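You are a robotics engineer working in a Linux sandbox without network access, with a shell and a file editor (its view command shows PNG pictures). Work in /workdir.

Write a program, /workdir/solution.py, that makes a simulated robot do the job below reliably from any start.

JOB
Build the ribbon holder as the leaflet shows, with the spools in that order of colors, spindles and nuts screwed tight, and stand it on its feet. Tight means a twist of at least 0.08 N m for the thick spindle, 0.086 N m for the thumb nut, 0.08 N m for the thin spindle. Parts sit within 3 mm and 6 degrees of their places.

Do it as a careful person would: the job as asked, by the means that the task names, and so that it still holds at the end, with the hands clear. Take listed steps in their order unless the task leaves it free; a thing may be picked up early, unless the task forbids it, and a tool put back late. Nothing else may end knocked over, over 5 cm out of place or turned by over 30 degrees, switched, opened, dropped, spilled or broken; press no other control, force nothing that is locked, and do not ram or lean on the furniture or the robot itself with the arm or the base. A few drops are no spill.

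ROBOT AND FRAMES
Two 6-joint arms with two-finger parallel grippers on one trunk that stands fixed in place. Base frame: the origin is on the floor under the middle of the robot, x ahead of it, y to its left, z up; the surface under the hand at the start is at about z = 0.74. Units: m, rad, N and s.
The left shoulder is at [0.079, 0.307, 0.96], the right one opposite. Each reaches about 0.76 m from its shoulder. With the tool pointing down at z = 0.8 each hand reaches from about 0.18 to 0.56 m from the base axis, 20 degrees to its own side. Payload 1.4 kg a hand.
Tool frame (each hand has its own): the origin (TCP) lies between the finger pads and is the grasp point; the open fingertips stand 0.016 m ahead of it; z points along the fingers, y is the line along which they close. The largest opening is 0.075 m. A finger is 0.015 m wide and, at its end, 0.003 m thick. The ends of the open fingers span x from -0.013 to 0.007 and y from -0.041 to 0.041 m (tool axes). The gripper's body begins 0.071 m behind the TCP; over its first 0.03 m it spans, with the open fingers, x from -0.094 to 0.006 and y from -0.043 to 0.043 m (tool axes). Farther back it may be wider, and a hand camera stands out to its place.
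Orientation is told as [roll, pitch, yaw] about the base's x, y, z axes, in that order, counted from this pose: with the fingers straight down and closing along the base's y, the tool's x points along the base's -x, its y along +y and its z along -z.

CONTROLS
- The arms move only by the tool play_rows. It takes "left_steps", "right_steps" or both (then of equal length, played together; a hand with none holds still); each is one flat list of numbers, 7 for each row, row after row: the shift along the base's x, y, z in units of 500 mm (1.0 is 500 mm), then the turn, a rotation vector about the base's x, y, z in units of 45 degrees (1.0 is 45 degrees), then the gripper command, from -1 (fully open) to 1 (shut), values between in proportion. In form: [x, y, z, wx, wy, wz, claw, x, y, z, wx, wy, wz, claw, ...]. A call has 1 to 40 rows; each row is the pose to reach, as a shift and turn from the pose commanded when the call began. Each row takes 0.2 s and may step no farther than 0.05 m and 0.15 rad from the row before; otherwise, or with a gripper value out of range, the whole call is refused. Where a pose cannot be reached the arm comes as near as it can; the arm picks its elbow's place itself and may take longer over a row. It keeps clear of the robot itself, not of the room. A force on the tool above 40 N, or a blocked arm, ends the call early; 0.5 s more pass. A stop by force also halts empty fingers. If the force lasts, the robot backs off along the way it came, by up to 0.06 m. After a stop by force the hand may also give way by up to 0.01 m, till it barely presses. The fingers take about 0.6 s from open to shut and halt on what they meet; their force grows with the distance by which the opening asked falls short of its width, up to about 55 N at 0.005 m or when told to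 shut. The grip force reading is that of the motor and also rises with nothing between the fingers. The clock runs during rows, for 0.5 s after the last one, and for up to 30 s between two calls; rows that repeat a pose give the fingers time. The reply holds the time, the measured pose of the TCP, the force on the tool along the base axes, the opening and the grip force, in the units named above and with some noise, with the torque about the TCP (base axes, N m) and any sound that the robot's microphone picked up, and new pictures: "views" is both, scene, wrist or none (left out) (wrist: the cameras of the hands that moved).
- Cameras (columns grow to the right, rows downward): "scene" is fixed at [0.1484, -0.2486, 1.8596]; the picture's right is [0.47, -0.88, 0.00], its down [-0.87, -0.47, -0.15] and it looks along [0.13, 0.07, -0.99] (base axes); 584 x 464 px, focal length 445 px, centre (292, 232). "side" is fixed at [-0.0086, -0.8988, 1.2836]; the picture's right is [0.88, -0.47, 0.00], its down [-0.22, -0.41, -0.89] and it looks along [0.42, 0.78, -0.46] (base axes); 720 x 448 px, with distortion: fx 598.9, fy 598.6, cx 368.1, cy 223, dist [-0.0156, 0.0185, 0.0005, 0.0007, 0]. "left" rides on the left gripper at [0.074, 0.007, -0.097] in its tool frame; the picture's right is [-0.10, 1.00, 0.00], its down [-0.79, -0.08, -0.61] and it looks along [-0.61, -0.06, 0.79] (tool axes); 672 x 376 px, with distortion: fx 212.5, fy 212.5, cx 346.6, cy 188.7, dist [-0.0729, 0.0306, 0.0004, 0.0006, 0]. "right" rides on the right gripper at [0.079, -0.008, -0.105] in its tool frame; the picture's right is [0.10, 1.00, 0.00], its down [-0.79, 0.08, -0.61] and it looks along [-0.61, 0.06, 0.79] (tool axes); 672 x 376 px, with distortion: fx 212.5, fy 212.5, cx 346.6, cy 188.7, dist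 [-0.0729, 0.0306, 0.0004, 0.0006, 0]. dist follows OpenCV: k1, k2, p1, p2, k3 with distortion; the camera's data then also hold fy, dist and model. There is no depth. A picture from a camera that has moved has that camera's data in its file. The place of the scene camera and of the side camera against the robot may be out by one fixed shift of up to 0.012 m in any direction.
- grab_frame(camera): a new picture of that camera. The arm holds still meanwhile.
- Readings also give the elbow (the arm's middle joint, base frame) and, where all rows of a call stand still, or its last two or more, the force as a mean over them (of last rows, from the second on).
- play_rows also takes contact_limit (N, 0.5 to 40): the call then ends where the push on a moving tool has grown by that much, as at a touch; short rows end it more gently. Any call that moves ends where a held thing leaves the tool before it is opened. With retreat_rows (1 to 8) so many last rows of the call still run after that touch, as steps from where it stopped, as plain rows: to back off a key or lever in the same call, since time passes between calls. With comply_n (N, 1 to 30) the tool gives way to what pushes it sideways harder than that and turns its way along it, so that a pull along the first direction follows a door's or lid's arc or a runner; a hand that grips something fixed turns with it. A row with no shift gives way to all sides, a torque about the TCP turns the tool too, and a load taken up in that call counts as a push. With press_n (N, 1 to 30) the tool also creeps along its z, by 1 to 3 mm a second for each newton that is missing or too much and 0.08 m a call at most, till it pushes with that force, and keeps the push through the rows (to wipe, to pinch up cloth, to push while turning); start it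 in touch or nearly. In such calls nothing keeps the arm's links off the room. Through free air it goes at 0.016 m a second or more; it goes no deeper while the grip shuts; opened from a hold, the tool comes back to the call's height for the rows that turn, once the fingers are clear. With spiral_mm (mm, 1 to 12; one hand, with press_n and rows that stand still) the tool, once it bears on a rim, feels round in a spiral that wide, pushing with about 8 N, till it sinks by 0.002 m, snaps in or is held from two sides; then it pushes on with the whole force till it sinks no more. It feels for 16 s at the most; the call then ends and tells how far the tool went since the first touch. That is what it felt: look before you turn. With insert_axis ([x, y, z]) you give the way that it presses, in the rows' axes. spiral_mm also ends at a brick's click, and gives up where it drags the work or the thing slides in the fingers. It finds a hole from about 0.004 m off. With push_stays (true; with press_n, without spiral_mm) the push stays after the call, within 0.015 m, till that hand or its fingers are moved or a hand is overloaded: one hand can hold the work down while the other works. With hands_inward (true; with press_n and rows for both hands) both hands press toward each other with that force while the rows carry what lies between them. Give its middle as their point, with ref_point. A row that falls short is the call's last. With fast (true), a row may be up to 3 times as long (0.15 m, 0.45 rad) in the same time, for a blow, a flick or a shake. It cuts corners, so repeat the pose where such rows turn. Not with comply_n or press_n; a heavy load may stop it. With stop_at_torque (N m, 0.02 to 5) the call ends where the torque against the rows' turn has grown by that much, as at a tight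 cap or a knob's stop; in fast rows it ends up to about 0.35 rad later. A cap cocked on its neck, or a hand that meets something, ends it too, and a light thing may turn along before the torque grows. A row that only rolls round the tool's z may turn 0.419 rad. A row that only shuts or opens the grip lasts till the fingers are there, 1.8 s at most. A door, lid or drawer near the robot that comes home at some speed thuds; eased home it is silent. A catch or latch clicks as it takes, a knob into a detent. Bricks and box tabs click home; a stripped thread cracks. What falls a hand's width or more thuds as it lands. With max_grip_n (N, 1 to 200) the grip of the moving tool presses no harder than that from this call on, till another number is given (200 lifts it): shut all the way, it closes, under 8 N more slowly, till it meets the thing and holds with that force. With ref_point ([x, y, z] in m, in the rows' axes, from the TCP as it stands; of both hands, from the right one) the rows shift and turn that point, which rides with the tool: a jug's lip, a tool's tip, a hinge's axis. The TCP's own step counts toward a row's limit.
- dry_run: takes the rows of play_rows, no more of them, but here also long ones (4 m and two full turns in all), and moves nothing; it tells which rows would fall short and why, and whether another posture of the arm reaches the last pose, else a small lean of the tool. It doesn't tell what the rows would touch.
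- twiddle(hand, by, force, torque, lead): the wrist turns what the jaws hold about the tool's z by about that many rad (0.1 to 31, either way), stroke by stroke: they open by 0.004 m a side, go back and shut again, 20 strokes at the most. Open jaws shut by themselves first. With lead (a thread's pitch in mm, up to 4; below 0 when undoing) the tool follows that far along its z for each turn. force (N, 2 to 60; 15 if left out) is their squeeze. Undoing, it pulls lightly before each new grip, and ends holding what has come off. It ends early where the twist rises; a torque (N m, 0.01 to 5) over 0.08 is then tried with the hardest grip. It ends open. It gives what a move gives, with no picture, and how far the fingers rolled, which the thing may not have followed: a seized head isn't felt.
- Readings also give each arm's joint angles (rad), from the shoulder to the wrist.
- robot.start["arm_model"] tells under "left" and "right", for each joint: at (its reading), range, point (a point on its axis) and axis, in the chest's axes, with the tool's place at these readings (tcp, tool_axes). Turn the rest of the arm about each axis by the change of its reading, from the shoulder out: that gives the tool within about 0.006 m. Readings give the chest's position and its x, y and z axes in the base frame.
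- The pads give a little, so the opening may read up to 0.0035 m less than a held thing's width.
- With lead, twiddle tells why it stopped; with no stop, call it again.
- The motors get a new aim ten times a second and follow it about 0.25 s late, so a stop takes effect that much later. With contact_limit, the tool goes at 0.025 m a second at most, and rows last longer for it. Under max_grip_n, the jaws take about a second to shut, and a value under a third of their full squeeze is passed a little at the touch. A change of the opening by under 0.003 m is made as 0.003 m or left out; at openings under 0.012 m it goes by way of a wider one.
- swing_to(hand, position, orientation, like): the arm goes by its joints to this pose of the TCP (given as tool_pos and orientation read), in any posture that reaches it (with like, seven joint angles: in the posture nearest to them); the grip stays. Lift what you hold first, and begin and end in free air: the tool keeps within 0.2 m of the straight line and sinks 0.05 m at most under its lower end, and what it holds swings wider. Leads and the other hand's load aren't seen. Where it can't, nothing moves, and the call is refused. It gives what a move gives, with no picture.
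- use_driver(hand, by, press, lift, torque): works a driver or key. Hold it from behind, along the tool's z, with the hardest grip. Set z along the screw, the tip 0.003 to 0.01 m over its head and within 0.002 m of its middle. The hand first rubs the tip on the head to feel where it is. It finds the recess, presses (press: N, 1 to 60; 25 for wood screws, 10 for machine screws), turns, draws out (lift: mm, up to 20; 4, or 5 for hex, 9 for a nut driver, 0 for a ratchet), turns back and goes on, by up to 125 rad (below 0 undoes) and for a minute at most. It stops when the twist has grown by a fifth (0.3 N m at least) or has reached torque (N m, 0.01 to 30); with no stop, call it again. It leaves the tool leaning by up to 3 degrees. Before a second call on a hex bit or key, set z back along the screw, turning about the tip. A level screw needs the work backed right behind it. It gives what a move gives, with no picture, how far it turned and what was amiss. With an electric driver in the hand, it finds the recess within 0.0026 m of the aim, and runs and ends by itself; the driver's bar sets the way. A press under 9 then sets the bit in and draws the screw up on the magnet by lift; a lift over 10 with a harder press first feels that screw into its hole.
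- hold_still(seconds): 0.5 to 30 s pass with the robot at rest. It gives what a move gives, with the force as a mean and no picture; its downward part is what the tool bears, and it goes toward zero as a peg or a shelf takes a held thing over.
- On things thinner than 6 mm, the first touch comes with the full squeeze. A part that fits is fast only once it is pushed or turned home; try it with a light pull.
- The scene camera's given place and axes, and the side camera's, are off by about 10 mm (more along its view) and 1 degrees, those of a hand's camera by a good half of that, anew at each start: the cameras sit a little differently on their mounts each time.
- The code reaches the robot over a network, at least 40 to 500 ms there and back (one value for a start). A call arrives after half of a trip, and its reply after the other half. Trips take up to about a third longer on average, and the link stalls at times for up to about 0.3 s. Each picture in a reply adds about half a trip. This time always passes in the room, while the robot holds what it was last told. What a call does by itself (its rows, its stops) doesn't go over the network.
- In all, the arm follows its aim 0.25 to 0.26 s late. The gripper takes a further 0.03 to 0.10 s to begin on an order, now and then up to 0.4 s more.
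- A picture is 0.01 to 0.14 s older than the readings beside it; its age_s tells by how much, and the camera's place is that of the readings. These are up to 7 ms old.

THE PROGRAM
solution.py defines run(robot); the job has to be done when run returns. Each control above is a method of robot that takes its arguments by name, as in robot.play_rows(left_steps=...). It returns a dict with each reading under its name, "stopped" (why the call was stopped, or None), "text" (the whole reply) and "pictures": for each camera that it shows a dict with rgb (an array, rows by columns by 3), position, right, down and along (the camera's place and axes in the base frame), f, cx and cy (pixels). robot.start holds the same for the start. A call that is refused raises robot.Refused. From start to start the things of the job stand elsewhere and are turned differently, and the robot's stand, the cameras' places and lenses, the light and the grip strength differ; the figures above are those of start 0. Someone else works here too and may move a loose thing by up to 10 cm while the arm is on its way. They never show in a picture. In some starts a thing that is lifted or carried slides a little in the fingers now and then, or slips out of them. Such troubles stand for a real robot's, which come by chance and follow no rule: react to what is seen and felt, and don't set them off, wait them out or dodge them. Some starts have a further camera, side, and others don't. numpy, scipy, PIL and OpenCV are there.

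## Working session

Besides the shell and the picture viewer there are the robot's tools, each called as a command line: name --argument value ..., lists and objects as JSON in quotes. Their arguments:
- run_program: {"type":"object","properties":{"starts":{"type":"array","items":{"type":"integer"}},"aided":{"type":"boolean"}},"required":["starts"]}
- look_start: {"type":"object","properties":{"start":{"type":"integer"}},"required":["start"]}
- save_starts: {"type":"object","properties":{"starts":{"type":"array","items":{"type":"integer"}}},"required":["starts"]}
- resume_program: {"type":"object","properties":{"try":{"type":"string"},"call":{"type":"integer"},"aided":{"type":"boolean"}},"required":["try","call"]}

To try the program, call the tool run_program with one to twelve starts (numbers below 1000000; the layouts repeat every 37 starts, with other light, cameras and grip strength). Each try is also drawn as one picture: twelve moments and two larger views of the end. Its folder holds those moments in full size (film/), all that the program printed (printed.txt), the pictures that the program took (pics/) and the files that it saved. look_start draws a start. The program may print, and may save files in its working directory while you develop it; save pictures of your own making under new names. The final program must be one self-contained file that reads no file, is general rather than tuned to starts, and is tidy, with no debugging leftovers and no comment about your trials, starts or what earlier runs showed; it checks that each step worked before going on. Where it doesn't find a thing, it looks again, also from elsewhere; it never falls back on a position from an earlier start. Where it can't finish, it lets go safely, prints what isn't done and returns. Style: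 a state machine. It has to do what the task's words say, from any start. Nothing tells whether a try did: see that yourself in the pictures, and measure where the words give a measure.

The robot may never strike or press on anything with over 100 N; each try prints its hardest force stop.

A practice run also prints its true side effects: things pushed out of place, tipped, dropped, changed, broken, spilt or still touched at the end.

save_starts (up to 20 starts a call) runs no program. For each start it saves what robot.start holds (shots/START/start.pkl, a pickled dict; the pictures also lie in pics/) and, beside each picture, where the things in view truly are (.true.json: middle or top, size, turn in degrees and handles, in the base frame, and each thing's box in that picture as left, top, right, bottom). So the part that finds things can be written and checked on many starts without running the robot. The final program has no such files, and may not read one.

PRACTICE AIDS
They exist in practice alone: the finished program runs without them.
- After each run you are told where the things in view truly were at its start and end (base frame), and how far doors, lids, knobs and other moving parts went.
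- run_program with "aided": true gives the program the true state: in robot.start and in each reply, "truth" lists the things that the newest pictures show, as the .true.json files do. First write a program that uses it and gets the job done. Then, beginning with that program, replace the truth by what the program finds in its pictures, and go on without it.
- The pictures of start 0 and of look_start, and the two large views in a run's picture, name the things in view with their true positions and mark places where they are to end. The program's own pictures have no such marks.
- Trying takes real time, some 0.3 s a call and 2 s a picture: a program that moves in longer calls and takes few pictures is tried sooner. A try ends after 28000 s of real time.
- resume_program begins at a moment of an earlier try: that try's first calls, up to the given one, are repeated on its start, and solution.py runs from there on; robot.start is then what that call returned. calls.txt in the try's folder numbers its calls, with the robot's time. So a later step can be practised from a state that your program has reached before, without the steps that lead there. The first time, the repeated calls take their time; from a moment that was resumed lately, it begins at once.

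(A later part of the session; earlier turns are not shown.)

run_program --starts '[132,139,115,130,144,145,147,111,112,113,114,119]'

```text
start 132: the program ran to its end; ended at 2278 s after 846 calls; force stops 0; side effects: none; picture: runs/039_start132/film.png
truly, at the start (base frame, m): threaded end panel middle [0.434, -0.002, 0.755], turned -90.0 degrees; broad ribbon spool middle [0.494, 0.404, 0.765], turned 69.0 degrees; broad ribbon spool middle [0.583, 0.366, 0.765], turned -61.0 degrees; broad ribbon spool middle [0.342, 0.396, 0.765], turned 28.0 degrees; narrow ribbon spool middle [0.452, 0.196, 0.759], turned -76.0 degrees; narrow ribbon spool middle [0.536, 0.133, 0.759], turned -173.0 degrees; narrow ribbon spool middle [0.548, 0.252, 0.759], turned -28.0 degrees; narrow ribbon spool middle [0.25, 0.337, 0.756], turned 106.0 degrees; narrow ribbon spool middle [0.315, 0.049, 0.759], turned -16.0 degrees; cross rail middle [0.322, -0.361, 0.815], turned -90.0 degrees; plain end panel middle [0.453, -0.302, 0.794], turned -90.0 degrees; thick spindle middle [0.323, -0.261, 0.822], turned -90.0 degrees; thumb nut middle [0.404, -0.13, 0.757], turned 117.0 degrees; thin spindle middle [0.323, -0.311, 0.822], turned -90.0 degrees; thumb nut middle [0.588, 0.008, 0.757], turned 103.0 degrees; ribbon holder project board middle [0.449, -0.002, 0.752], turned -90.0 degrees
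truly, at the end (base frame, m): threaded end panel middle [0.306, -0.129, 0.795], turned 105.0 degrees; broad ribbon spool middle [0.318, -0.084, 0.801], turned -75.0 degrees; broad ribbon spool middle [0.35, -0.075, 0.801], turned 104.0 degrees; broad ribbon spool middle [0.382, -0.067, 0.8], turned -75.0 degrees; narrow ribbon spool middle [0.333, -0.163, 0.802], turned 106.0 degrees; narrow ribbon spool middle [0.352, -0.158, 0.802], turned -75.0 degrees; narrow ribbon spool middle [0.372, -0.153, 0.801], turned 105.0 degrees; narrow ribbon spool middle [0.391, -0.147, 0.801], turned -75.0 degrees; narrow ribbon spool middle [0.41, -0.142, 0.801], turned 105.0 degrees; cross rail middle [0.362, -0.114, 0.764], turned 105.0 degrees; plain end panel middle [0.419, -0.099, 0.794], turned 105.0 degrees; thick spindle middle [0.359, -0.073, 0.802], turned 102.0 degrees; thumb nut middle [0.442, -0.133, 0.802], turned 105.0 degrees; thin spindle middle [0.38, -0.15, 0.803], turned 105.0 degrees; thumb nut middle [0.422, -0.056, 0.801], turned -75.0 degrees

start 139: the program ran to its end; ended at 2443 s after 857 calls; force stops 0; side effects: none; picture: runs/039_start139/film.png
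truly, at the start (base frame, m): threaded end panel middle [0.449, -0.113, 0.755], turned -90.0 degrees; broad ribbon spool middle [0.355, -0.138, 0.765], turned 78.0 degrees; broad ribbon spool middle [0.337, 0.251, 0.765], turned 174.0 degrees; broad ribbon spool middle [0.604, 0.142, 0.765], turned 177.0 degrees; narrow ribbon spool middle [0.432, -0.249, 0.759], turned 140.0 degrees; narrow ribbon spool middle [0.328, -0.052, 0.759], turned 19.0 degrees; narrow ribbon spool middle [0.529, 0.318, 0.759], turned -34.0 degrees; narrow ribbon spool middle [0.614, -0.003, 0.759], turned -124.0 degrees; narrow ribbon spool middle [0.363, 0.15, 0.759], turned -32.0 degrees; cross rail middle [0.338, -0.472, 0.815], turned -90.0 degrees; plain end panel middle [0.468, -0.413, 0.794], turned -90.0 degrees; thick spindle middle [0.338, -0.372, 0.822], turned -90.0 degrees; thumb nut middle [0.542, -0.462, 0.757], turned -60.0 degrees; thin spindle middle [0.338, -0.422, 0.822], turned -90.0 degrees; thumb nut middle [0.607, -0.119, 0.757], turned -90.0 degrees; ribbon holder project board middle [0.464, -0.113, 0.752], turned -90.0 degrees
truly, at the end (base frame, m): threaded end panel middle [0.3, -0.236, 0.794], turned 91.0 degrees; broad ribbon spool middle [0.322, -0.195, 0.801], turned 91.0 degrees; broad ribbon spool middle [0.355, -0.195, 0.801], turned 91.0 degrees; broad ribbon spool middle [0.388, -0.195, 0.801], turned -89.0 degrees; narrow ribbon spool middle [0.318, -0.276, 0.801], turned -89.0 degrees; narrow ribbon spool middle [0.338, -0.275, 0.801], turned -89.0 degrees; narrow ribbon spool middle [0.358, -0.275, 0.801], turned 91.0 degrees; narrow ribbon spool middle [0.378, -0.275, 0.801], turned 91.0 degrees; narrow ribbon spool middle [0.398, -0.275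, 0.801], turned 91.0 degrees; cross rail middle [0.358, -0.236, 0.764], turned 91.0 degrees; plain end panel middle [0.417, -0.234, 0.794], turned -89.0 degrees; thick spindle middle [0.365, -0.195, 0.802], turned -89.0 degrees; thumb nut middle [0.43, -0.194, 0.802], turned -89.0 degrees; thin spindle middle [0.366, -0.275, 0.803], turned 91.0 degrees; thumb nut middle [0.431, -0.274, 0.803], turned 91.0 degrees

start 115: the program ran to its end; ended at 3295 s after 875 calls; force stops 0; side effects: none; picture: runs/039_start115/film.png
truly, at the start (base frame, m): threaded end panel middle [0.408, 0.036, 0.755], turned -86.0 degrees; broad ribbon spool middle [0.569, 0.16, 0.765], turned 149.0 degrees; broad ribbon spool middle [0.259, 0.433, 0.765], turned -126.0 degrees; broad ribbon spool middle [0.361, 0.38, 0.765], turned -107.0 degrees; narrow ribbon spool middle [0.262, -0.086, 0.759], turned 131.0 degrees; narrow ribbon spool middle [0.508, 0.391, 0.759], turned -20.0 degrees; narrow ribbon spool middle [0.544, 0.275, 0.759], turned -93.0 degrees; narrow ribbon spool middle [0.443, 0.233, 0.759], turned 141.0 degrees; narrow ribbon spool middle [0.313, 0.015, 0.759], turned 104.0 degrees; cross rail middle [0.323, -0.331, 0.815], turned -86.0 degrees; plain end panel middle [0.448, -0.262, 0.794], turned -86.0 degrees; thick spindle middle [0.316, -0.231, 0.822], turned -86.0 degrees; thumb nut middle [0.294, 0.103, 0.757], turned -17.0 degrees; thin spindle middle [0.319, -0.281, 0.822], turned -86.0 degrees; thumb nut middle [0.235, -0.16, 0.751], turned 103.0 degrees; ribbon holder project board middle [0.423, 0.037, 0.752], turned -86.0 degrees
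truly, at the end (base frame, m): threaded end panel middle [0.364, -0.097, 0.755], turned -176.0 degrees; broad ribbon spool middle [0.325, -0.107, 0.777], turned 6.0 degrees; broad ribbon spool middle [0.325, -0.108, 0.81], turned 92.0 degrees; broad ribbon spool middle [0.325, -0.108, 0.843], turned 141.0 degrees; narrow ribbon spool middle [0.404, -0.101, 0.771], turned -146.0 degrees; narrow ribbon spool middle [0.405, -0.101, 0.791], turned -117.0 degrees; narrow ribbon spool middle [0.405, -0.101, 0.811], turned -85.0 degrees; narrow ribbon spool middle [0.404, -0.101, 0.831], turned 171.0 degrees; narrow ribbon spool middle [0.403, -0.102, 0.851], turned -76.0 degrees; cross rail middle [0.361, -0.067, 0.813], turned -171.0 degrees; plain end panel middle [0.364, -0.097, 0.871], turned 4.0 degrees; thick spindle middle [0.324, -0.108, 0.82], turned 35.0 degrees; thumb nut middle [0.404, -0.102, 0.885], turned 176.0 degrees; thin spindle middle [0.404, -0.102, 0.82], turned -153.0 degrees; thumb nut middle [0.237, -0.168, 0.751], turned 113.0 degrees
try_thread: the thread of the thick didn't take.
take_part: the pink is not where it seemed to be.
take_part: the right hand can't get at the nut 2.
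take_part: the right hand can't get at the nut 2.
take_part: the right hand can't get at the nut 2.
take_part: the right hand can't get at the nut 2.
take_part: the right hand can't get at the nut 2.
take_part: the right hand can't get at the nut 2.
take_part: the fingers missed the nut 2.
take_part: the right hand can't get at the nut 2.
take_part: the right hand can't get at the nut 2.
take_part: the right hand can't get at the nut 2.
take_part: the right hand can't get at the nut 2.
Not mounted: nut 2.
The holder has not been stood on its feet.

start 130: the program ran to its end; ended at 2408 s after 857 calls; force stops 1, the hardest at 40 N; side effects: none; picture: runs/039_start130/film.png
truly, at the start (base frame, m): threaded end panel middle [0.519, -0.043, 0.755], turned -91.0 degrees; broad ribbon spool middle [0.475, 0.112, 0.765], turned -129.0 degrees; broad ribbon spool middle [0.57, 0.157, 0.765], turned 92.0 degrees; broad ribbon spool middle [0.638, 0.076, 0.765], turned -176.0 degrees; narrow ribbon spool middle [0.377, 0.171, 0.759], turned 147.0 degrees; narrow ribbon spool middle [0.685, 0.262, 0.759], turned 27.0 degrees; narrow ribbon spool middle [0.528, 0.257, 0.759], turned -133.0 degrees; narrow ribbon spool middle [0.336, 0.264, 0.756], turned 111.0 degrees; narrow ribbon spool middle [0.333, -0.097, 0.757], turned 1.0 degrees; cross rail middle [0.401, -0.401, 0.815], turned -91.0 degrees; plain end panel middle [0.532, -0.344, 0.794], turned -91.0 degrees; thick spindle middle [0.403, -0.301, 0.822], turned -91.0 degrees; thumb nut middle [0.406, -0.49, 0.75], turned 163.0 degrees; thin spindle middle [0.402, -0.351, 0.822], turned -91.0 degrees; thumb nut middle [0.348, 0.036, 0.757], turned -72.0 degrees; ribbon holder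 project board middle [0.534, -0.044, 0.752], turned -91.0 degrees
truly, at the end (base frame, m): threaded end panel middle [0.365, -0.268, 0.795], turned 91.0 degrees; broad ribbon spool middle [0.387, -0.228, 0.801], turned 91.0 degrees; broad ribbon spool middle [0.42, -0.227, 0.801], turned 91.0 degrees; broad ribbon spool middle [0.453, -0.226, 0.8], turned 91.0 degrees; narrow ribbon spool middle [0.382, -0.308, 0.802], turned 91.0 degrees; narrow ribbon spool middle [0.402, -0.307, 0.802], turned 91.0 degrees; narrow ribbon spool middle [0.422, -0.307, 0.802], turned 91.0 degrees; narrow ribbon spool middle [0.442, -0.307, 0.802], turned 91.0 degrees; narrow ribbon spool middle [0.463, -0.306, 0.802], turned -89.0 degrees; cross rail middle [0.423, -0.267, 0.764], turned 81.0 degrees; plain end panel middle [0.481, -0.266, 0.794], turned 91.0 degrees; thick spindle middle [0.429, -0.227, 0.802], turned -89.0 degrees; thumb nut middle [0.495, -0.225, 0.801], turned -90.0 degrees; thin spindle middle [0.431, -0.307, 0.803], turned -89.0 degrees; thumb nut middle [0.496, -0.305, 0.803], turned 92.0 degrees
place_holder: the threaded panel didn't slide: stopped in row 4 (right hand): the force on the tool passed its limit at 40 N (the readings are from after the stop); the commanded pose is now the measured one.
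take_part: the fingers missed the yellow.
take_part: the right hand can't get at the nut 2.

start 144: the program ran to its end; ended at 2266 s after 834 calls; force stops 0; side effects: none; picture: runs/039_start144/film.png
truly, at the start (base frame, m): threaded end panel middle [0.522, -0.074, 0.755], turned -90.0 degrees; broad ribbon spool middle [0.339, 0.226, 0.764], turned 131.0 degrees; broad ribbon spool middle [0.497, 0.104, 0.765], turned -90.0 degrees; broad ribbon spool middle [0.609, 0.071, 0.765], turned -41.0 degrees; narrow ribbon spool middle [0.511, 0.246, 0.759], turned 8.0 degrees; narrow ribbon spool middle [0.425, 0.382, 0.755], turned -22.0 degrees; narrow ribbon spool middle [0.431, 0.291, 0.759], turned -105.0 degrees; narrow ribbon spool middle [0.366, -0.049, 0.759], turned 143.0 degrees; narrow ribbon spool middle [0.591, 0.346, 0.759], turned -151.0 degrees; cross rail middle [0.413, -0.434, 0.815], turned -90.0 degrees; plain end panel middle [0.543, -0.374, 0.794], turned -90.0 degrees; thick spindle middle [0.413, -0.334, 0.822], turned -90.0 degrees; thumb nut middle [0.358, -0.432, 0.757], turned 140.0 degrees; thin spindle middle [0.413, -0.384, 0.822], turned -90.0 degrees; thumb nut middle [0.613, -0.06, 0.757], turned 128.0 degrees
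truly, at the end (base frame, m): threaded end panel middle [0.373, -0.259, 0.794], turned 92.0 degrees; broad ribbon spool middle [0.394, -0.219, 0.801], turned 92.0 degrees; broad ribbon spool middle [0.427, -0.217, 0.801], turned -87.0 degrees; broad ribbon spool middle [0.46, -0.216, 0.801], turned 92.0 degrees; narrow ribbon spool middle [0.391, -0.299, 0.801], turned -137.0 degrees; narrow ribbon spool middle [0.411, -0.298, 0.801], turned -88.0 degrees; narrow ribbon spool middle [0.431, -0.297, 0.801], turned -88.0 degrees; narrow ribbon spool middle [0.451, -0.296, 0.801], turned -88.0 degrees; narrow ribbon spool middle [0.471, -0.296, 0.8], turned -88.0 degrees; cross rail middle [0.431, -0.258, 0.763], turned 92.0 degrees; plain end panel middle [0.489, -0.256, 0.794], turned 92.0 degrees; thick spindle middle [0.436, -0.217, 0.802], turned 92.0 degrees; thumb nut middle [0.504, -0.294, 0.802], turned -88.0 degrees; thin spindle middle [0.439, -0.297, 0.802], turned 92.0 degrees; thumb nut middle [0.501, -0.214, 0.802], turned 92.0 degrees
check_part: there is no clear way for the right arm.
start_thread: the right arm was stopped: stopped in row 5 (right hand): the held thing left the tool; the commanded pose is now the measured one.
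check_part: the nut 2 is not at its place.

start 145: the program ran to its end; ended at 2317 s after 811 calls; force stops 0; side effects: none; picture: runs/039_start145/film.png
truly, at the start (base frame, m): threaded end panel middle [0.457, -0.121, 0.755], turned -92.0 degrees; broad ribbon spool middle [0.597, -0.007, 0.765], turned -176.0 degrees; broad ribbon spool middle [0.335, -0.145, 0.765], turned -52.0 degrees; broad ribbon spool middle [0.469, 0.296, 0.765], turned 1.0 degrees; narrow ribbon spool middle [0.332, 0.149, 0.759], turned -176.0 degrees; narrow ribbon spool middle [0.342, 0.311, 0.759], turned -136.0 degrees; narrow ribbon spool middle [0.572, 0.216, 0.759], turned -92.0 degrees; narrow ribbon spool middle [0.456, 0.052, 0.759], turned 102.0 degrees; narrow ribbon spool middle [0.545, 0.092, 0.759], turned -42.0 degrees; cross rail middle [0.337, -0.478, 0.815], turned -92.0 degrees; plain end panel middle [0.469, -0.422, 0.794], turned -92.0 degrees; thick spindle middle [0.34, -0.378, 0.822], turned -92.0 degrees; thumb nut middle [0.592, -0.221, 0.757], turned -19.0 degrees; thin spindle middle [0.339, -0.428, 0.822], turned -92.0 degrees; thumb nut middle [0.357, -0.534, 0.757], turned -46.0 degrees; ribbon holder project board middle [0.472, -0.122, 0.752], turned -92.0 degrees
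truly, at the end (base frame, m): threaded end panel middle [0.305, -0.24, 0.794], turned 92.0 degrees; broad ribbon spool middle [0.326, -0.2, 0.801], turned 92.0 degrees; broad ribbon spool middle [0.359, -0.199, 0.801], turned 92.0 degrees; broad ribbon spool middle [0.393, -0.198, 0.802], turned 92.0 degrees; narrow ribbon spool middle [0.322, -0.28, 0.801], turned -88.0 degrees; narrow ribbon spool middle [0.342, -0.279, 0.801], turned -87.0 degrees; narrow ribbon spool middle [0.362, -0.278, 0.801], turned 89.0 degrees; narrow ribbon spool middle [0.382, -0.278, 0.801], turned 92.0 degrees; narrow ribbon spool middle [0.402, -0.277, 0.801], turned 92.0 degrees; cross rail middle [0.363, -0.24, 0.764], turned 91.0 degrees; plain end panel middle [0.421, -0.238, 0.794], turned -88.0 degrees; thick spindle middle [0.369, -0.198, 0.803], turned -89.0 degrees; thumb nut middle [0.434, -0.197, 0.803], turned -88.0 degrees; thin spindle middle [0.371, -0.278, 0.802], turned 92.0 degrees; thumb nut middle [0.436, -0.277, 0.803], turned -88.0 degrees

start 147: the program ran to its end; ended at 2522 s after 898 calls; force stops 0; side effects: none; picture: runs/039_start147/film.png
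truly, at the start (base frame, m): threaded end panel middle [0.461, 0.058, 0.755], turned -90.0 degrees; broad ribbon spool middle [0.33, 0.504, 0.764], turned 134.0 degrees; broad ribbon spool middle [0.455, 0.241, 0.765], turned -63.0 degrees; broad ribbon spool middle [0.43, 0.346, 0.765], turned 13.0 degrees; narrow ribbon spool middle [0.615, 0.368, 0.759], turned 169.0 degrees; narrow ribbon spool middle [0.547, 0.216, 0.759], turned 149.0 degrees; narrow ribbon spool middle [0.435, 0.443, 0.759], turned -13.0 degrees; narrow ribbon spool middle [0.629, 0.248, 0.759], turned -137.0 degrees; narrow ribbon spool middle [0.538, 0.364, 0.759], turned -145.0 degrees; cross rail middle [0.354, -0.303, 0.815], turned -90.0 degrees; plain end panel middle [0.483, -0.242, 0.794], turned -90.0 degrees; thick spindle middle [0.353, -0.203, 0.822], turned -90.0 degrees; thumb nut middle [0.317, 0.056, 0.757], turned -4.0 degrees; thin spindle middle [0.353, -0.253, 0.822], turned -90.0 degrees; thumb nut middle [0.312, 0.009, 0.757], turned -76.0 degrees
truly, at the end (base frame, m): threaded end panel middle [0.314, -0.167, 0.795], turned 90.0 degrees; broad ribbon spool middle [0.337, -0.127, 0.801], turned 91.0 degrees; broad ribbon spool middle [0.37, -0.127, 0.8], turned -89.0 degrees; broad ribbon spool middle [0.403, -0.126, 0.8], turned -91.0 degrees; narrow ribbon spool middle [0.331, -0.207, 0.802], turned -90.0 degrees; narrow ribbon spool middle [0.351, -0.206, 0.802], turned 129.0 degrees; narrow ribbon spool middle [0.372, -0.206, 0.801], turned 89.0 degrees; narrow ribbon spool middle [0.392, -0.206, 0.801], turned 93.0 degrees; narrow ribbon spool middle [0.412, -0.206, 0.801], turned -90.0 degrees; cross rail middle [0.372, -0.167, 0.764], turned 90.0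 degrees; plain end panel middle [0.43, -0.167, 0.794], turned -90.0 degrees; thick spindle middle [0.379, -0.126, 0.802], turned 90.0 degrees; thumb nut middle [0.444, -0.126, 0.801], turned 91.0 degrees; thin spindle middle [0.38, -0.206, 0.803], turned 90.0 degrees; thumb nut middle [0.445, -0.206, 0.802], turned -89.0 degrees
survey: the board and its racks are not to be seen.
take_part: the fingers missed the teal.

start 111: the program ran to its end; ended at 2070 s after 780 calls; force stops 0; side effects: none; picture: runs/039_start111/film.png
truly, at the start (base frame, m): threaded end panel middle [0.416, -0.16, 0.755], turned -91.0 degrees; broad ribbon spool middle [0.468, -0.015, 0.765], turned -87.0 degrees; broad ribbon spool middle [0.299, -0.114, 0.765], turned -2.0 degrees; broad ribbon spool middle [0.43, 0.249, 0.765], turned 138.0 degrees; narrow ribbon spool middle [0.546, -0.08, 0.759], turned 7.0 degrees; narrow ribbon spool middle [0.244, 0.266, 0.758], turned 164.0 degrees; narrow ribbon spool middle [0.492, 0.067, 0.759], turned 159.0 degrees; narrow ribbon spool middle [0.556, 0.148, 0.759], turned 87.0 degrees; narrow ribbon spool middle [0.404, 0.118, 0.759], turned -105.0 degrees; cross rail middle [0.3, -0.518, 0.815], turned -91.0 degrees; plain end panel middle [0.431, -0.46, 0.794], turned -91.0 degrees; thick spindle middle [0.302, -0.418, 0.822], turned -91.0 degrees; thumb nut middle [0.548, -0.222, 0.757], turned 29.0 degrees; thin spindle middle [0.301, -0.468, 0.822], turned -91.0 degrees; thumb nut middle [0.495, -0.415, 0.757], turned 100.0 degrees; ribbon holder project board middle [0.431, -0.16, 0.752], turned -91.0 degrees
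truly, at the end (base frame, m): threaded end panel middle [0.284, -0.186, 0.795], turned 92.0 degrees; broad ribbon spool middle [0.305, -0.145, 0.801], turned -87.0 degrees; broad ribbon spool middle [0.338, -0.144, 0.801], turned 92.0 degrees; broad ribbon spool middle [0.371, -0.142, 0.8], turned -90.0 degrees; narrow ribbon spool middle [0.302, -0.224, 0.802], turned 90.0 degrees; narrow ribbon spool middle [0.322, -0.224, 0.802], turned 92.0 degrees; narrow ribbon spool middle [0.342, -0.223, 0.802], turned 95.0 degrees; narrow ribbon spool middle [0.362, -0.223, 0.802], turned -88.0 degrees; narrow ribbon spool middle [0.382, -0.222, 0.802], turned 92.0 degrees; cross rail middle [0.342, -0.185, 0.764], turned 92.0 degrees; plain end panel middle [0.4, -0.182, 0.794], turned -88.0 degrees; thick spindle middle [0.348, -0.143, 0.802], turned -88.0 degrees; thumb nut middle [0.416, -0.221, 0.803], turned -89.0 degrees; thin spindle middle [0.351, -0.223, 0.803], turned 87.0 degrees; thumb nut middle [0.413, -0.141, 0.801], turned 94.0 degrees; ribbon holder project board middle [0.432, -0.16, 0.752], turned -91.0 degrees

start 112: the program ran to its end; ended at 2365 s after 847 calls; force stops 0; side effects: none; picture: runs/039_start112/film.png
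truly, at the start (base frame, m): threaded end panel middle [0.531, -0.114, 0.755], turned -90.0 degrees; broad ribbon spool middle [0.467, 0.049, 0.765], turned 80.0 degrees; broad ribbon spool middle [0.62, 0.205, 0.765], turned 12.0 degrees; broad ribbon spool middle [0.61, 0.048, 0.765], turned -25.0 degrees; narrow ribbon spool middle [0.358, -0.18, 0.759], turned 75.0 degrees; narrow ribbon spool middle [0.36, 0.094, 0.759], turned -147.0 degrees; narrow ribbon spool middle [0.515, 0.339, 0.756], turned 8.0 degrees; narrow ribbon spool middle [0.537, 0.256, 0.759], turned -99.0 degrees; narrow ribbon spool middle [0.348, 0.281, 0.757], turned -178.0 degrees; cross rail middle [0.422, -0.474, 0.815], turned -90.0 degrees; plain end panel middle [0.552, -0.414, 0.794], turned -90.0 degrees; thick spindle middle [0.422, -0.374, 0.822], turned -90.0 degrees; thumb nut middle [0.464, -0.306, 0.757], turned 132.0 degrees; thin spindle middle [0.422, -0.424, 0.822], turned -90.0 degrees; thumb nut middle [0.672, -0.141, 0.757], turned 46.0 degrees; ribbon holder project board middle [0.546, -0.114, 0.752], turned -90.0 degrees
truly, at the end (base frame, m): threaded end panel middle [0.384, -0.262, 0.794], turned 92.0 degrees; broad ribbon spool middle [0.405, -0.222, 0.801], turned 91.0 degrees; broad ribbon spool middle [0.438, -0.22, 0.8], turned -88.0 degrees; broad ribbon spool middle [0.471, -0.219, 0.8], turned -92.0 degrees; narrow ribbon spool middle [0.401, -0.301, 0.801], turned -88.0 degrees; narrow ribbon spool middle [0.421, -0.301, 0.801], turned 92.0 degrees; narrow ribbon spool middle [0.441, -0.301, 0.801], turned -86.0 degrees; narrow ribbon spool middle [0.461, -0.3, 0.8], turned 92.0 degrees; narrow ribbon spool middle [0.481, -0.299, 0.8], turned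 -87.0 degrees; cross rail middle [0.442, -0.261, 0.763], turned 91.0 degrees; plain end panel middle [0.5, -0.259, 0.794], turned 92.0 degrees; thick spindle middle [0.448, -0.22, 0.802], turned -87.0 degrees; thumb nut middle [0.515, -0.298, 0.801], turned -88.0 degrees; thin spindle middle [0.45, -0.3, 0.802], turned 91.0 degrees; thumb nut middle [0.513, -0.218, 0.801], turned 92.0 degrees
gather: the fingers missed the nut 2.
take_part: the fingers missed the blue.

start 113: the program ran to its end; ended at 2426 s after 873 calls; force stops 0; side effects: none; picture: runs/039_start113/film.png
truly, at the start (base frame, m): threaded end panel middle [0.485, 0.01, 0.755], turned -90.0 degrees; broad ribbon spool middle [0.563, 0.142, 0.765], turned 178.0 degrees; broad ribbon spool middle [0.31, 0.422, 0.765], turned 153.0 degrees; broad ribbon spool middle [0.441, 0.423, 0.765], turned -86.0 degrees; narrow ribbon spool middle [0.504, 0.222, 0.759], turned -145.0 degrees; narrow ribbon spool middle [0.534, 0.462, 0.756], turned 177.0 degrees; narrow ribbon spool middle [0.651, 0.234, 0.759], turned -97.0 degrees; narrow ribbon spool middle [0.41, 0.308, 0.759], turned 101.0 degrees; narrow ribbon spool middle [0.638, 0.1, 0.759], turned -169.0 degrees; cross rail middle [0.377, -0.351, 0.815], turned -90.0 degrees; plain end panel middle [0.507, -0.29, 0.794], turned -90.0 degrees; thick spindle middle [0.376, -0.251, 0.822], turned -90.0 degrees; thumb nut middle [0.447, -0.22, 0.757], turned -155.0 degrees; thin spindle middle [0.377, -0.301, 0.822], turned -90.0 degrees; thumb nut middle [0.345, 0.014, 0.757], turned 147.0 degrees; ribbon holder project board middle [0.5, 0.01, 0.752], turned -90.0 degrees
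truly, at the end (base frame, m): threaded end panel middle [0.337, -0.22, 0.794], turned 92.0 degrees; broad ribbon spool middle [0.358, -0.179, 0.801], turned -87.0 degrees; broad ribbon spool middle [0.391, -0.178, 0.8], turned -89.0 degrees; broad ribbon spool middle [0.424, -0.177, 0.8], turned 93.0 degrees; narrow ribbon spool middle [0.355, -0.259, 0.801], turned -87.0 degrees; narrow ribbon spool middle [0.375, -0.259, 0.801], turned 86.0 degrees; narrow ribbon spool middle [0.395, -0.257, 0.801], turned 92.0 degrees; narrow ribbon spool middle [0.415, -0.257, 0.801], turned -90.0 degrees; narrow ribbon spool middle [0.435, -0.256, 0.8], turned 90.0 degrees; cross rail middle [0.395, -0.218, 0.763], turned 92.0 degrees; plain end panel middle [0.453, -0.216, 0.794], turned -88.0 degrees; thick spindle middle [0.401, -0.178, 0.802], turned -87.0 degrees; thumb nut middle [0.466, -0.175, 0.801], turned -87.0 degrees; thin spindle middle [0.404, -0.258, 0.802], turned 92.0 degrees; thumb nut middle [0.469, -0.255, 0.801], turned -88.0 degrees

start 114: the program ran to its end; ended at 2394 s after 879 calls; force stops 0; side effects: none; picture: runs/039_start114/film.png
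truly, at the start (base frame, m): threaded end panel middle [0.48, 0.088, 0.755], turned -91.0 degrees; broad ribbon spool middle [0.296, 0.289, 0.763], turned -30.0 degrees; broad ribbon spool middle [0.437, 0.229, 0.765], turned -107.0 degrees; broad ribbon spool middle [0.638, 0.235, 0.765], turned 128.0 degrees; narrow ribbon spool middle [0.318, 0.127, 0.759], turned 36.0 degrees; narrow ribbon spool middle [0.39, 0.51, 0.759], turned -117.0 degrees; narrow ribbon spool middle [0.63, 0.354, 0.759], turned -14.0 degrees; narrow ribbon spool middle [0.388, 0.312, 0.759], turned 97.0 degrees; narrow ribbon spool middle [0.543, 0.279, 0.759], turned -140.0 degrees; cross rail middle [0.365, -0.271, 0.815], turned -91.0 degrees; plain end panel middle [0.496, -0.212, 0.794], turned -91.0 degrees; thick spindle middle [0.366, -0.171, 0.822], turned -91.0 degrees; thumb nut middle [0.422, -0.228, 0.757], turned -26.0 degrees; thin spindle middle [0.366, -0.221, 0.822], turned -91.0 degrees; thumb nut middle [0.291, -0.237, 0.751], turned 126.0 degrees; ribbon holder project board middle [0.495, 0.088, 0.752], turned -91.0 degrees
truly, at the end (base frame, m): threaded end panel middle [0.454, -0.089, 0.794], turned -103.0 degrees; broad ribbon spool middle [0.424, -0.123, 0.801], turned 77.0 degrees; broad ribbon spool middle [0.391, -0.116, 0.8], turned 81.0 degrees; broad ribbon spool middle [0.359, -0.108, 0.8], turned -103.0 degrees; narrow ribbon spool middle [0.447, -0.047, 0.801], turned -104.0 degrees; narrow ribbon spool middle [0.428, -0.042, 0.801], turned 48.0 degrees; narrow ribbon spool middle [0.408, -0.038, 0.801], turned 77.0 degrees; narrow ribbon spool middle [0.389, -0.034, 0.801], turned 78.0 degrees; narrow ribbon spool middle [0.369, -0.029,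 0.8], turned 75.0 degrees; cross rail middle [0.398, -0.077, 0.764], turned -103.0 degrees; plain end panel middle [0.341, -0.063, 0.794], turned 77.0 degrees; thick spindle middle [0.382, -0.114, 0.802], turned 75.0 degrees; thumb nut middle [0.336, -0.022, 0.801], turned -102.0 degrees; thin spindle middle [0.4, -0.036, 0.802], turned -103.0 degrees; thumb nut middle [0.319, -0.1, 0.801], turned -107.0 degrees
take_part: the right hand can't get at the nut 2.

start 119: the program ran to its end; ended at 2319 s after 893 calls; force stops 3, the hardest at 40 N; side effects: none; picture: runs/039_start119/film.png
truly, at the start (base frame, m): threaded end panel middle [0.537, 0.069, 0.755], turned -91.0 degrees; broad ribbon spool middle [0.589, 0.364, 0.765], turned -166.0 degrees; broad ribbon spool middle [0.63, 0.057, 0.765], turned -180.0 degrees; broad ribbon spool middle [0.474, 0.214, 0.765], turned 2.0 degrees; narrow ribbon spool middle [0.676, 0.28, 0.759], turned 131.0 degrees; narrow ribbon spool middle [0.388, 0.151, 0.759], turned 87.0 degrees; narrow ribbon spool middle [0.701, 0.114, 0.759], turned 165.0 degrees; narrow ribbon spool middle [0.374, 0.371, 0.759], turned 164.0 degrees; narrow ribbon spool middle [0.449, 0.352, 0.759], turned 7.0 degrees; cross rail middle [0.422, -0.29, 0.815], turned -91.0 degrees; plain end panel middle [0.553, -0.232, 0.794], turned -91.0 degrees; thick spindle middle [0.423, -0.19, 0.822], turned -91.0 degrees; thumb nut middle [0.469, -0.379, 0.752], turned -20.0 degrees; thin spindle middle [0.422, -0.24, 0.822], turned -91.0 degrees; thumb nut middle [0.336, -0.052, 0.748], turned 17.0 degrees; ribbon holder project board middle [0.552, 0.068, 0.752], turned -91.0 degrees
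truly, at the end (base frame, m): threaded end panel middle [0.393, -0.067, 0.755], turned 87.0 degrees; broad ribbon spool middle [0.387, -0.028, 0.777], turned -17.0 degrees; broad ribbon spool middle [0.606, -0.338, 0.765], turned 118.0 degrees; broad ribbon spool middle [0.474, 0.214, 0.765], turned 2.0 degrees; narrow ribbon spool middle [0.383, -0.106, 0.771], turned 60.0 degrees; narrow ribbon spool middle [0.383, -0.106, 0.791], turned -154.0 degrees; narrow ribbon spool middle [0.383, -0.107, 0.811], turned -42.0 degrees; narrow ribbon spool middle [0.384, -0.106, 0.831], turned -31.0 degrees; narrow ribbon spool middle [0.382, -0.107, 0.851], turned -23.0 degrees; cross rail middle [0.423, -0.069, 0.813], turned 73.0 degrees; plain end panel middle [0.553, -0.234, 0.794], turned -91.0 degrees; thick spindle middle [0.386, -0.027, 0.82], turned -14.0 degrees; thumb nut middle [0.469, -0.379, 0.752], turned -20.0 degrees; thin spindle middle [0.383, -0.107, 0.82], turned -103.0 degrees; thumb nut middle [0.491, -0.308, 0.757], turned -72.0 degrees
place_holder: the left arm was stopped: stopped in row 12 (left hand): the force on the tool passed its limit at 40 N (the readings are from after the stop); the commanded pose is now the measured one.
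recover: the left arm was stopped: stopped in row 5 (left hand): the force on the tool passed its limit at 40 N (the readings are from after the stop); the commanded pose is now the measured one.
place_holder: the left arm was stopped: stopped in row 1 (left hand): the force on the tool passed its limit at 40 N (the readings are from after the stop); the commanded pose is now the measured one.
gather: the pink is not where it seemed to be.
gather: the fingers missed the pink.
tighten: a pose was out of the right arm's reach.
check_part: the thick is not home.
take_part: the right hand can't get at the yellow.
take_part: the yellow is not where it seemed to be.
take_part: the right hand can't get at the yellow.
take_part: the yellow is not where it seemed to be.
take_part: the right hand can't get at the yellow.
take_part: the yellow is not where it seemed to be.
take_part: the right hand can't get at the yellow.
take_part: the yellow is not where it seemed to be.
take_part: the yellow is not where it seemed to be.
take_part: the right hand can't get at the yellow.
take_part: the yellow is not where it seemed to be.
Not mounted: yellow, green, plain panel, nut 1, nut 2.
The holder has not been stood on its feet.
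```

```bash
cd /workdir/dev; cat show.py; grep -n "TROUBLE" ../runs/039_start119/notes.txt | cut -c1-200 | head -8; python3 show.py 039_start119 40 200 | cut -c1-220 | head -90
```

```text
import sys,re
# compact view of notes: show.py run [from [to]] [-a]
a=[x for x in sys.argv[1:] if x!='-a'];lo=int(a[1]) if len(a)>1 else 0;hi=int(a[2]) if len(a)>2 else 1e9;n=0;st=''
for l in open(f'/workdir/runs/{a[0]}/notes.txt'):
    m=re.search(r'^\W*\[(\d+)\]|=== call (\d+)',l)
    if m: n=int(m[1] or m[2])
    if '===' in l: st=l.split('NEXT')[1].split()[0]
    if not lo<=n<=hi or "['taken']" in l: continue
    if st=='tighten' and '-a' not in sys.argv and '===' not in l and 'stroke True' not in l and '!!!' not in l and 'False [' not in l[:40].replace('stroke',''): continue
    l=re.sub(r'\s+',' ',l).replace('[ ','[').replace('threaded panel','H').replace(' cpu','c')
    print(l[:190])
8:!!! [74] TROUBLE place_holder ['thick'] the left arm was stopped: stopped in row 12 (left hand): the force on the tool passed its limit at 40 N (the readings are from after the stop); the commanded 
11:!!! [75] TROUBLE recover ['thick'] the left arm was stopped: stopped in row 5 (left hand): the force on the tool passed its limit at 40 N (the readings are from after the stop); the commanded pose 
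17:!!! [78] TROUBLE place_holder ['thick'] the left arm was stopped: stopped in row 1 (left hand): the force on the tool passed its limit at 40 N (the readings are from after the stop); the commanded 
140:!!! [173] TROUBLE gather ['thick'] the pink is not where it seemed to be
167:!!! [191] TROUBLE gather ['thick'] the fingers missed the pink
335:!!! [298] TROUBLE tighten ['thick'] a pose was out of the right arm's reach
346:!!! [304] TROUBLE check_part ['thick'] the thick is not home
962:!!! [727] TROUBLE take_part ['yellow'] the right hand can't get at the yellow
=== call 72 time 245.0c 73 NEXT place_holder ['thick'] 
 [74] SAYS ['stops so far: 1, the hardest at 40 N', 'stopped in row 12 (left hand): the force on the tool passed its limit at 40 N (the readings are from after the stop); the commanded pose 
!!! [74] TROUBLE place_holder ['thick'] the left arm was stopped: stopped in row 12 (left hand): the force on the tool passed its limit at 40 N (the readings are from after the stop); the co
=== call 74 time 271.5c 74 NEXT recover ['thick'] 
 [75] SAYS ['stops so far: 2, the hardest at 40 N', 'stopped in row 5 (left hand): the force on the tool passed its limit at 40 N (the readings are from after the stop); the commanded pose i
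!!! [75] TROUBLE recover ['thick'] the left arm was stopped: stopped in row 5 (left hand): the force on the tool passed its limit at 40 N (the readings are from after the stop); the commande
=== call 75 time 273.5c 74 NEXT recover ['thick'] 
 [76] SAYS ['stops so far: 2, the hardest at 40 N'] 
=== call 76 time 275.1c 74 NEXT place_holder ['thick'] 
 [77] SAYS ['stops so far: 2, the hardest at 40 N'] 
 [78] SAYS ['stops so far: 3, the hardest at 40 N', 'stopped in row 1 (left hand): the force on the tool passed its limit at 40 N (the readings are from after the stop); the commanded pose i
!!! [78] TROUBLE place_holder ['thick'] the left arm was stopped: stopped in row 1 (left hand): the force on the tool passed its limit at 40 N (the readings are from after the stop); the com
=== call 78 time 277.2c 74 NEXT recover ['thick'] 
 [79] SAYS ['stops so far: 3, the hardest at 40 N'] 
=== call 79 time 278.9c 74 NEXT place_holder ['thick'] 
 [80] SAYS ['stops so far: 3, the hardest at 40 N'] 
 [81] SAYS ['stops so far: 3, the hardest at 40 N'] 
 [81] locate l H True [534.4 86.3 764.5] yaw 1.6 tilt [0. 0.1] 0.82/356 0.78/316 0.95/100 
 [82] SAYS ['stops so far: 3, the hardest at 40 N'] 
 [83] SAYS ['stops so far: 3, the hardest at 40 N'] 
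 [84] SAYS ['stops so far: 3, the hardest at 40 N'] 
 [84] locate l yellow True [618.2 78.9 782. ] yaw 0.0 tilt [0. 0.] 
 [85] SAYS ['stops so far: 3, the hardest at 40 N'] 
 [86] SAYS ['stops so far: 3, the hardest at 40 N'] 
 [87] SAYS ['stops so far: 3, the hardest at 40 N'] 
 [87] grip l yellow t 301.2 [609.3 82.3 775.3] yaw 164.8 tilt [-11. -41.2] roll -7.1 aim-p [-0.8 0. -0.6] open 53.6 F [-1.5 1.8 -0.5] Mz -0.01 
 [88] SAYS ['stops so far: 3, the hardest at 40 N'] 
 [89] SAYS ['stops so far: 3, the hardest at 40 N'] 
 [90] SAYS ['stops so far: 3, the hardest at 40 N'] 
 [91] SAYS ['stops so far: 3, the hardest at 40 N'] 
 [91] let go t 309.3 [575. -73.1 793.7] yaw 135.3 tilt [-31.5 -31.8] roll 5.7 aim-p [-5.1 4.3 -18. ] open 73.5 F [-0.7 1.2 2.1] Mz -0.02 
 [92] SAYS ['stops so far: 3, the hardest at 40 N'] 
 [93] SAYS ['stops so far: 3, the hardest at 40 N'] 
 [94] SAYS ['stops so far: 3, the hardest at 40 N'] 
 [95] SAYS ['stops so far: 3, the hardest at 40 N'] 
 [96] SAYS ['stops so far: 3, the hardest at 40 N'] 
 [96] locate r nut 1 True [332.7 -41.4 756.1] yaw 0.0 tilt [1. 1.] 1.00/64 0.95/59 
 [97] SAYS ['stops so far: 3, the hardest at 40 N'] 
 [98] SAYS ['stops so far: 3, the hardest at 40 N'] 
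 [99] SAYS ['stops so far: 3, the hardest at 40 N'] 
 [99] grip r nut 1 t 337.0 [329.1 -40.7 763.4] yaw 165.0 tilt [1. 0.8] roll 57.1 aim-p [0.5 -0. -1.1] open 26.9 F [-1.9 -1. 0. ] Mz 0.02 
 [100] SAYS ['stops so far: 3, the hardest at 40 N'] 
 [101] SAYS ['stops so far: 3, the hardest at 40 N'] 
 [102] SAYS ['stops so far: 3, the hardest at 40 N'] 
 [103] SAYS ['stops so far: 3, the hardest at 40 N'] 
 [104] SAYS ['stops so far: 3, the hardest at 40 N'] 
 [104] let go t 350.6 [490.1 -282.6 774.6] yaw 75.1 tilt [-0.2 -0.1] roll 105.6 aim-p [2.5 -1.7 -1.4] open 45.8 F [1.4 -0.1 -0.7] Mz 0.02 
 [105] SAYS ['stops so far: 3, the hardest at 40 N'] 
 [106] SAYS ['stops so far: 3, the hardest at 40 N'] 
 [107] SAYS ['stops so far: 3, the hardest at 40 N'] 
 [108] SAYS ['stops so far: 3, the hardest at 40 N'] 
 [108] locate l H True [524.7 89.3 761.1] yaw 2.0 tilt [-0.2 0.4] 0.53/64 0.91/58 
 [109] SAYS ['stops so far: 3, the hardest at 40 N'] 
 [110] SAYS ['stops so far: 3, the hardest at 40 N'] 
 [111] SAYS ['stops so far: 3, the hardest at 40 N'] 
 [112] SAYS ['stops so far: 3, the hardest at 40 N'] 
 [113] SAYS ['stops so far: 3, the hardest at 40 N'] 
 [114] SAYS ['stops so far: 3, the hardest at 40 N'] 
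 [115] SAYS ['stops so far: 3, the hardest at 40 N'] 
 [116] SAYS ['stops so far: 3, the hardest at 40 N'] 
 [117] SAYS ['stops so far: 3, the hardest at 40 N'] 
 [117] dragged H [389.7 -45.7 761. ] yaw 2.0 tilt [-0. -0.] guess [391.4 -45.1 761.1] yaw 2.0 tilt [-0.2 0.4] 
 [118] SAYS ['stops so far: 3, the hardest at 40 N'] 
 [119] SAYS ['stops so far: 3, the hardest at 40 N'] 
 [120] SAYS ['stops so far: 3, the hardest at 40 N'] 
 [120] locate r H True [496.8 50.3 761. ] yaw -6.2 tilt [0. 0.6] 0.27/153 0.16/130 0.94/126 
 [121] SAYS ['stops so far: 3, the hardest at 40 N'] 
 [122] SAYS ['stops so far: 3, the hardest at 40 N'] 
 [123] SAYS ['stops so far: 3, the hardest at 40 N'] 
 [124] SAYS ['stops so far: 3, the hardest at 40 N'] 
 [125] SAYS ['stops so far: 3, the hardest at 40 N'] 
 [126] SAYS ['stops so far: 3, the hardest at 40 N'] 
 [127] SAYS ['stops so far: 3, the hardest at 40 N'] 
 [128] SAYS ['stops so far: 3, the hardest at 40 N'] 
 [128] dragged H [406.8 -54.7 761. ] yaw -6.2 tilt [0. -0.] guess [407.5 -55.2 761. ] yaw -6.2 tilt [0. 0.6] 
 [129] SAYS ['stops so far: 3, the hardest at 40 N'] 
 [130] SAYS ['stops so far: 3, the hardest at 40 N'] 
 [131] SAYS ['stops so far: 3, the hardest at 40 N'] 
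 [131] locate r H True [479.1 17. 761.3] yaw -10.2 tilt [0. 0.1] 0.25/154 0.16/149 0.92/147 
 [132] SAYS ['stops so far: 3, the hardest at 40 N'] 
 [133] SAYS ['stops so far: 3, the hardest at 40 N'] 
 [134] SAYS ['stops so far: 3, the hardest at 40 N'] 
 [135] SAYS ['stops so far: 3, the hardest at 40 N'] 
 [136] SAYS ['stops so far: 3, the hardest at 40 N'] 
 [137] SAYS ['stops so far: 3, the hardest at 40 N'] 
 [138] SAYS ['stops so far: 3, the hardest at 40 N'] 
 [139] SAYS ['stops so far: 3, the hardest at 40 N'] 
 [139] dragged H [374.1 -58. 761. ] yaw -10.2 tilt [0. 0.] guess [376.4 -57. 761.3] yaw -10.2 tilt [0. 0.1] 
 [140] SAYS ['stops so far: 3, the hardest at 40 N'] 
 [141] SAYS ['stops so far: 3, the hardest at 40 N'] 
```

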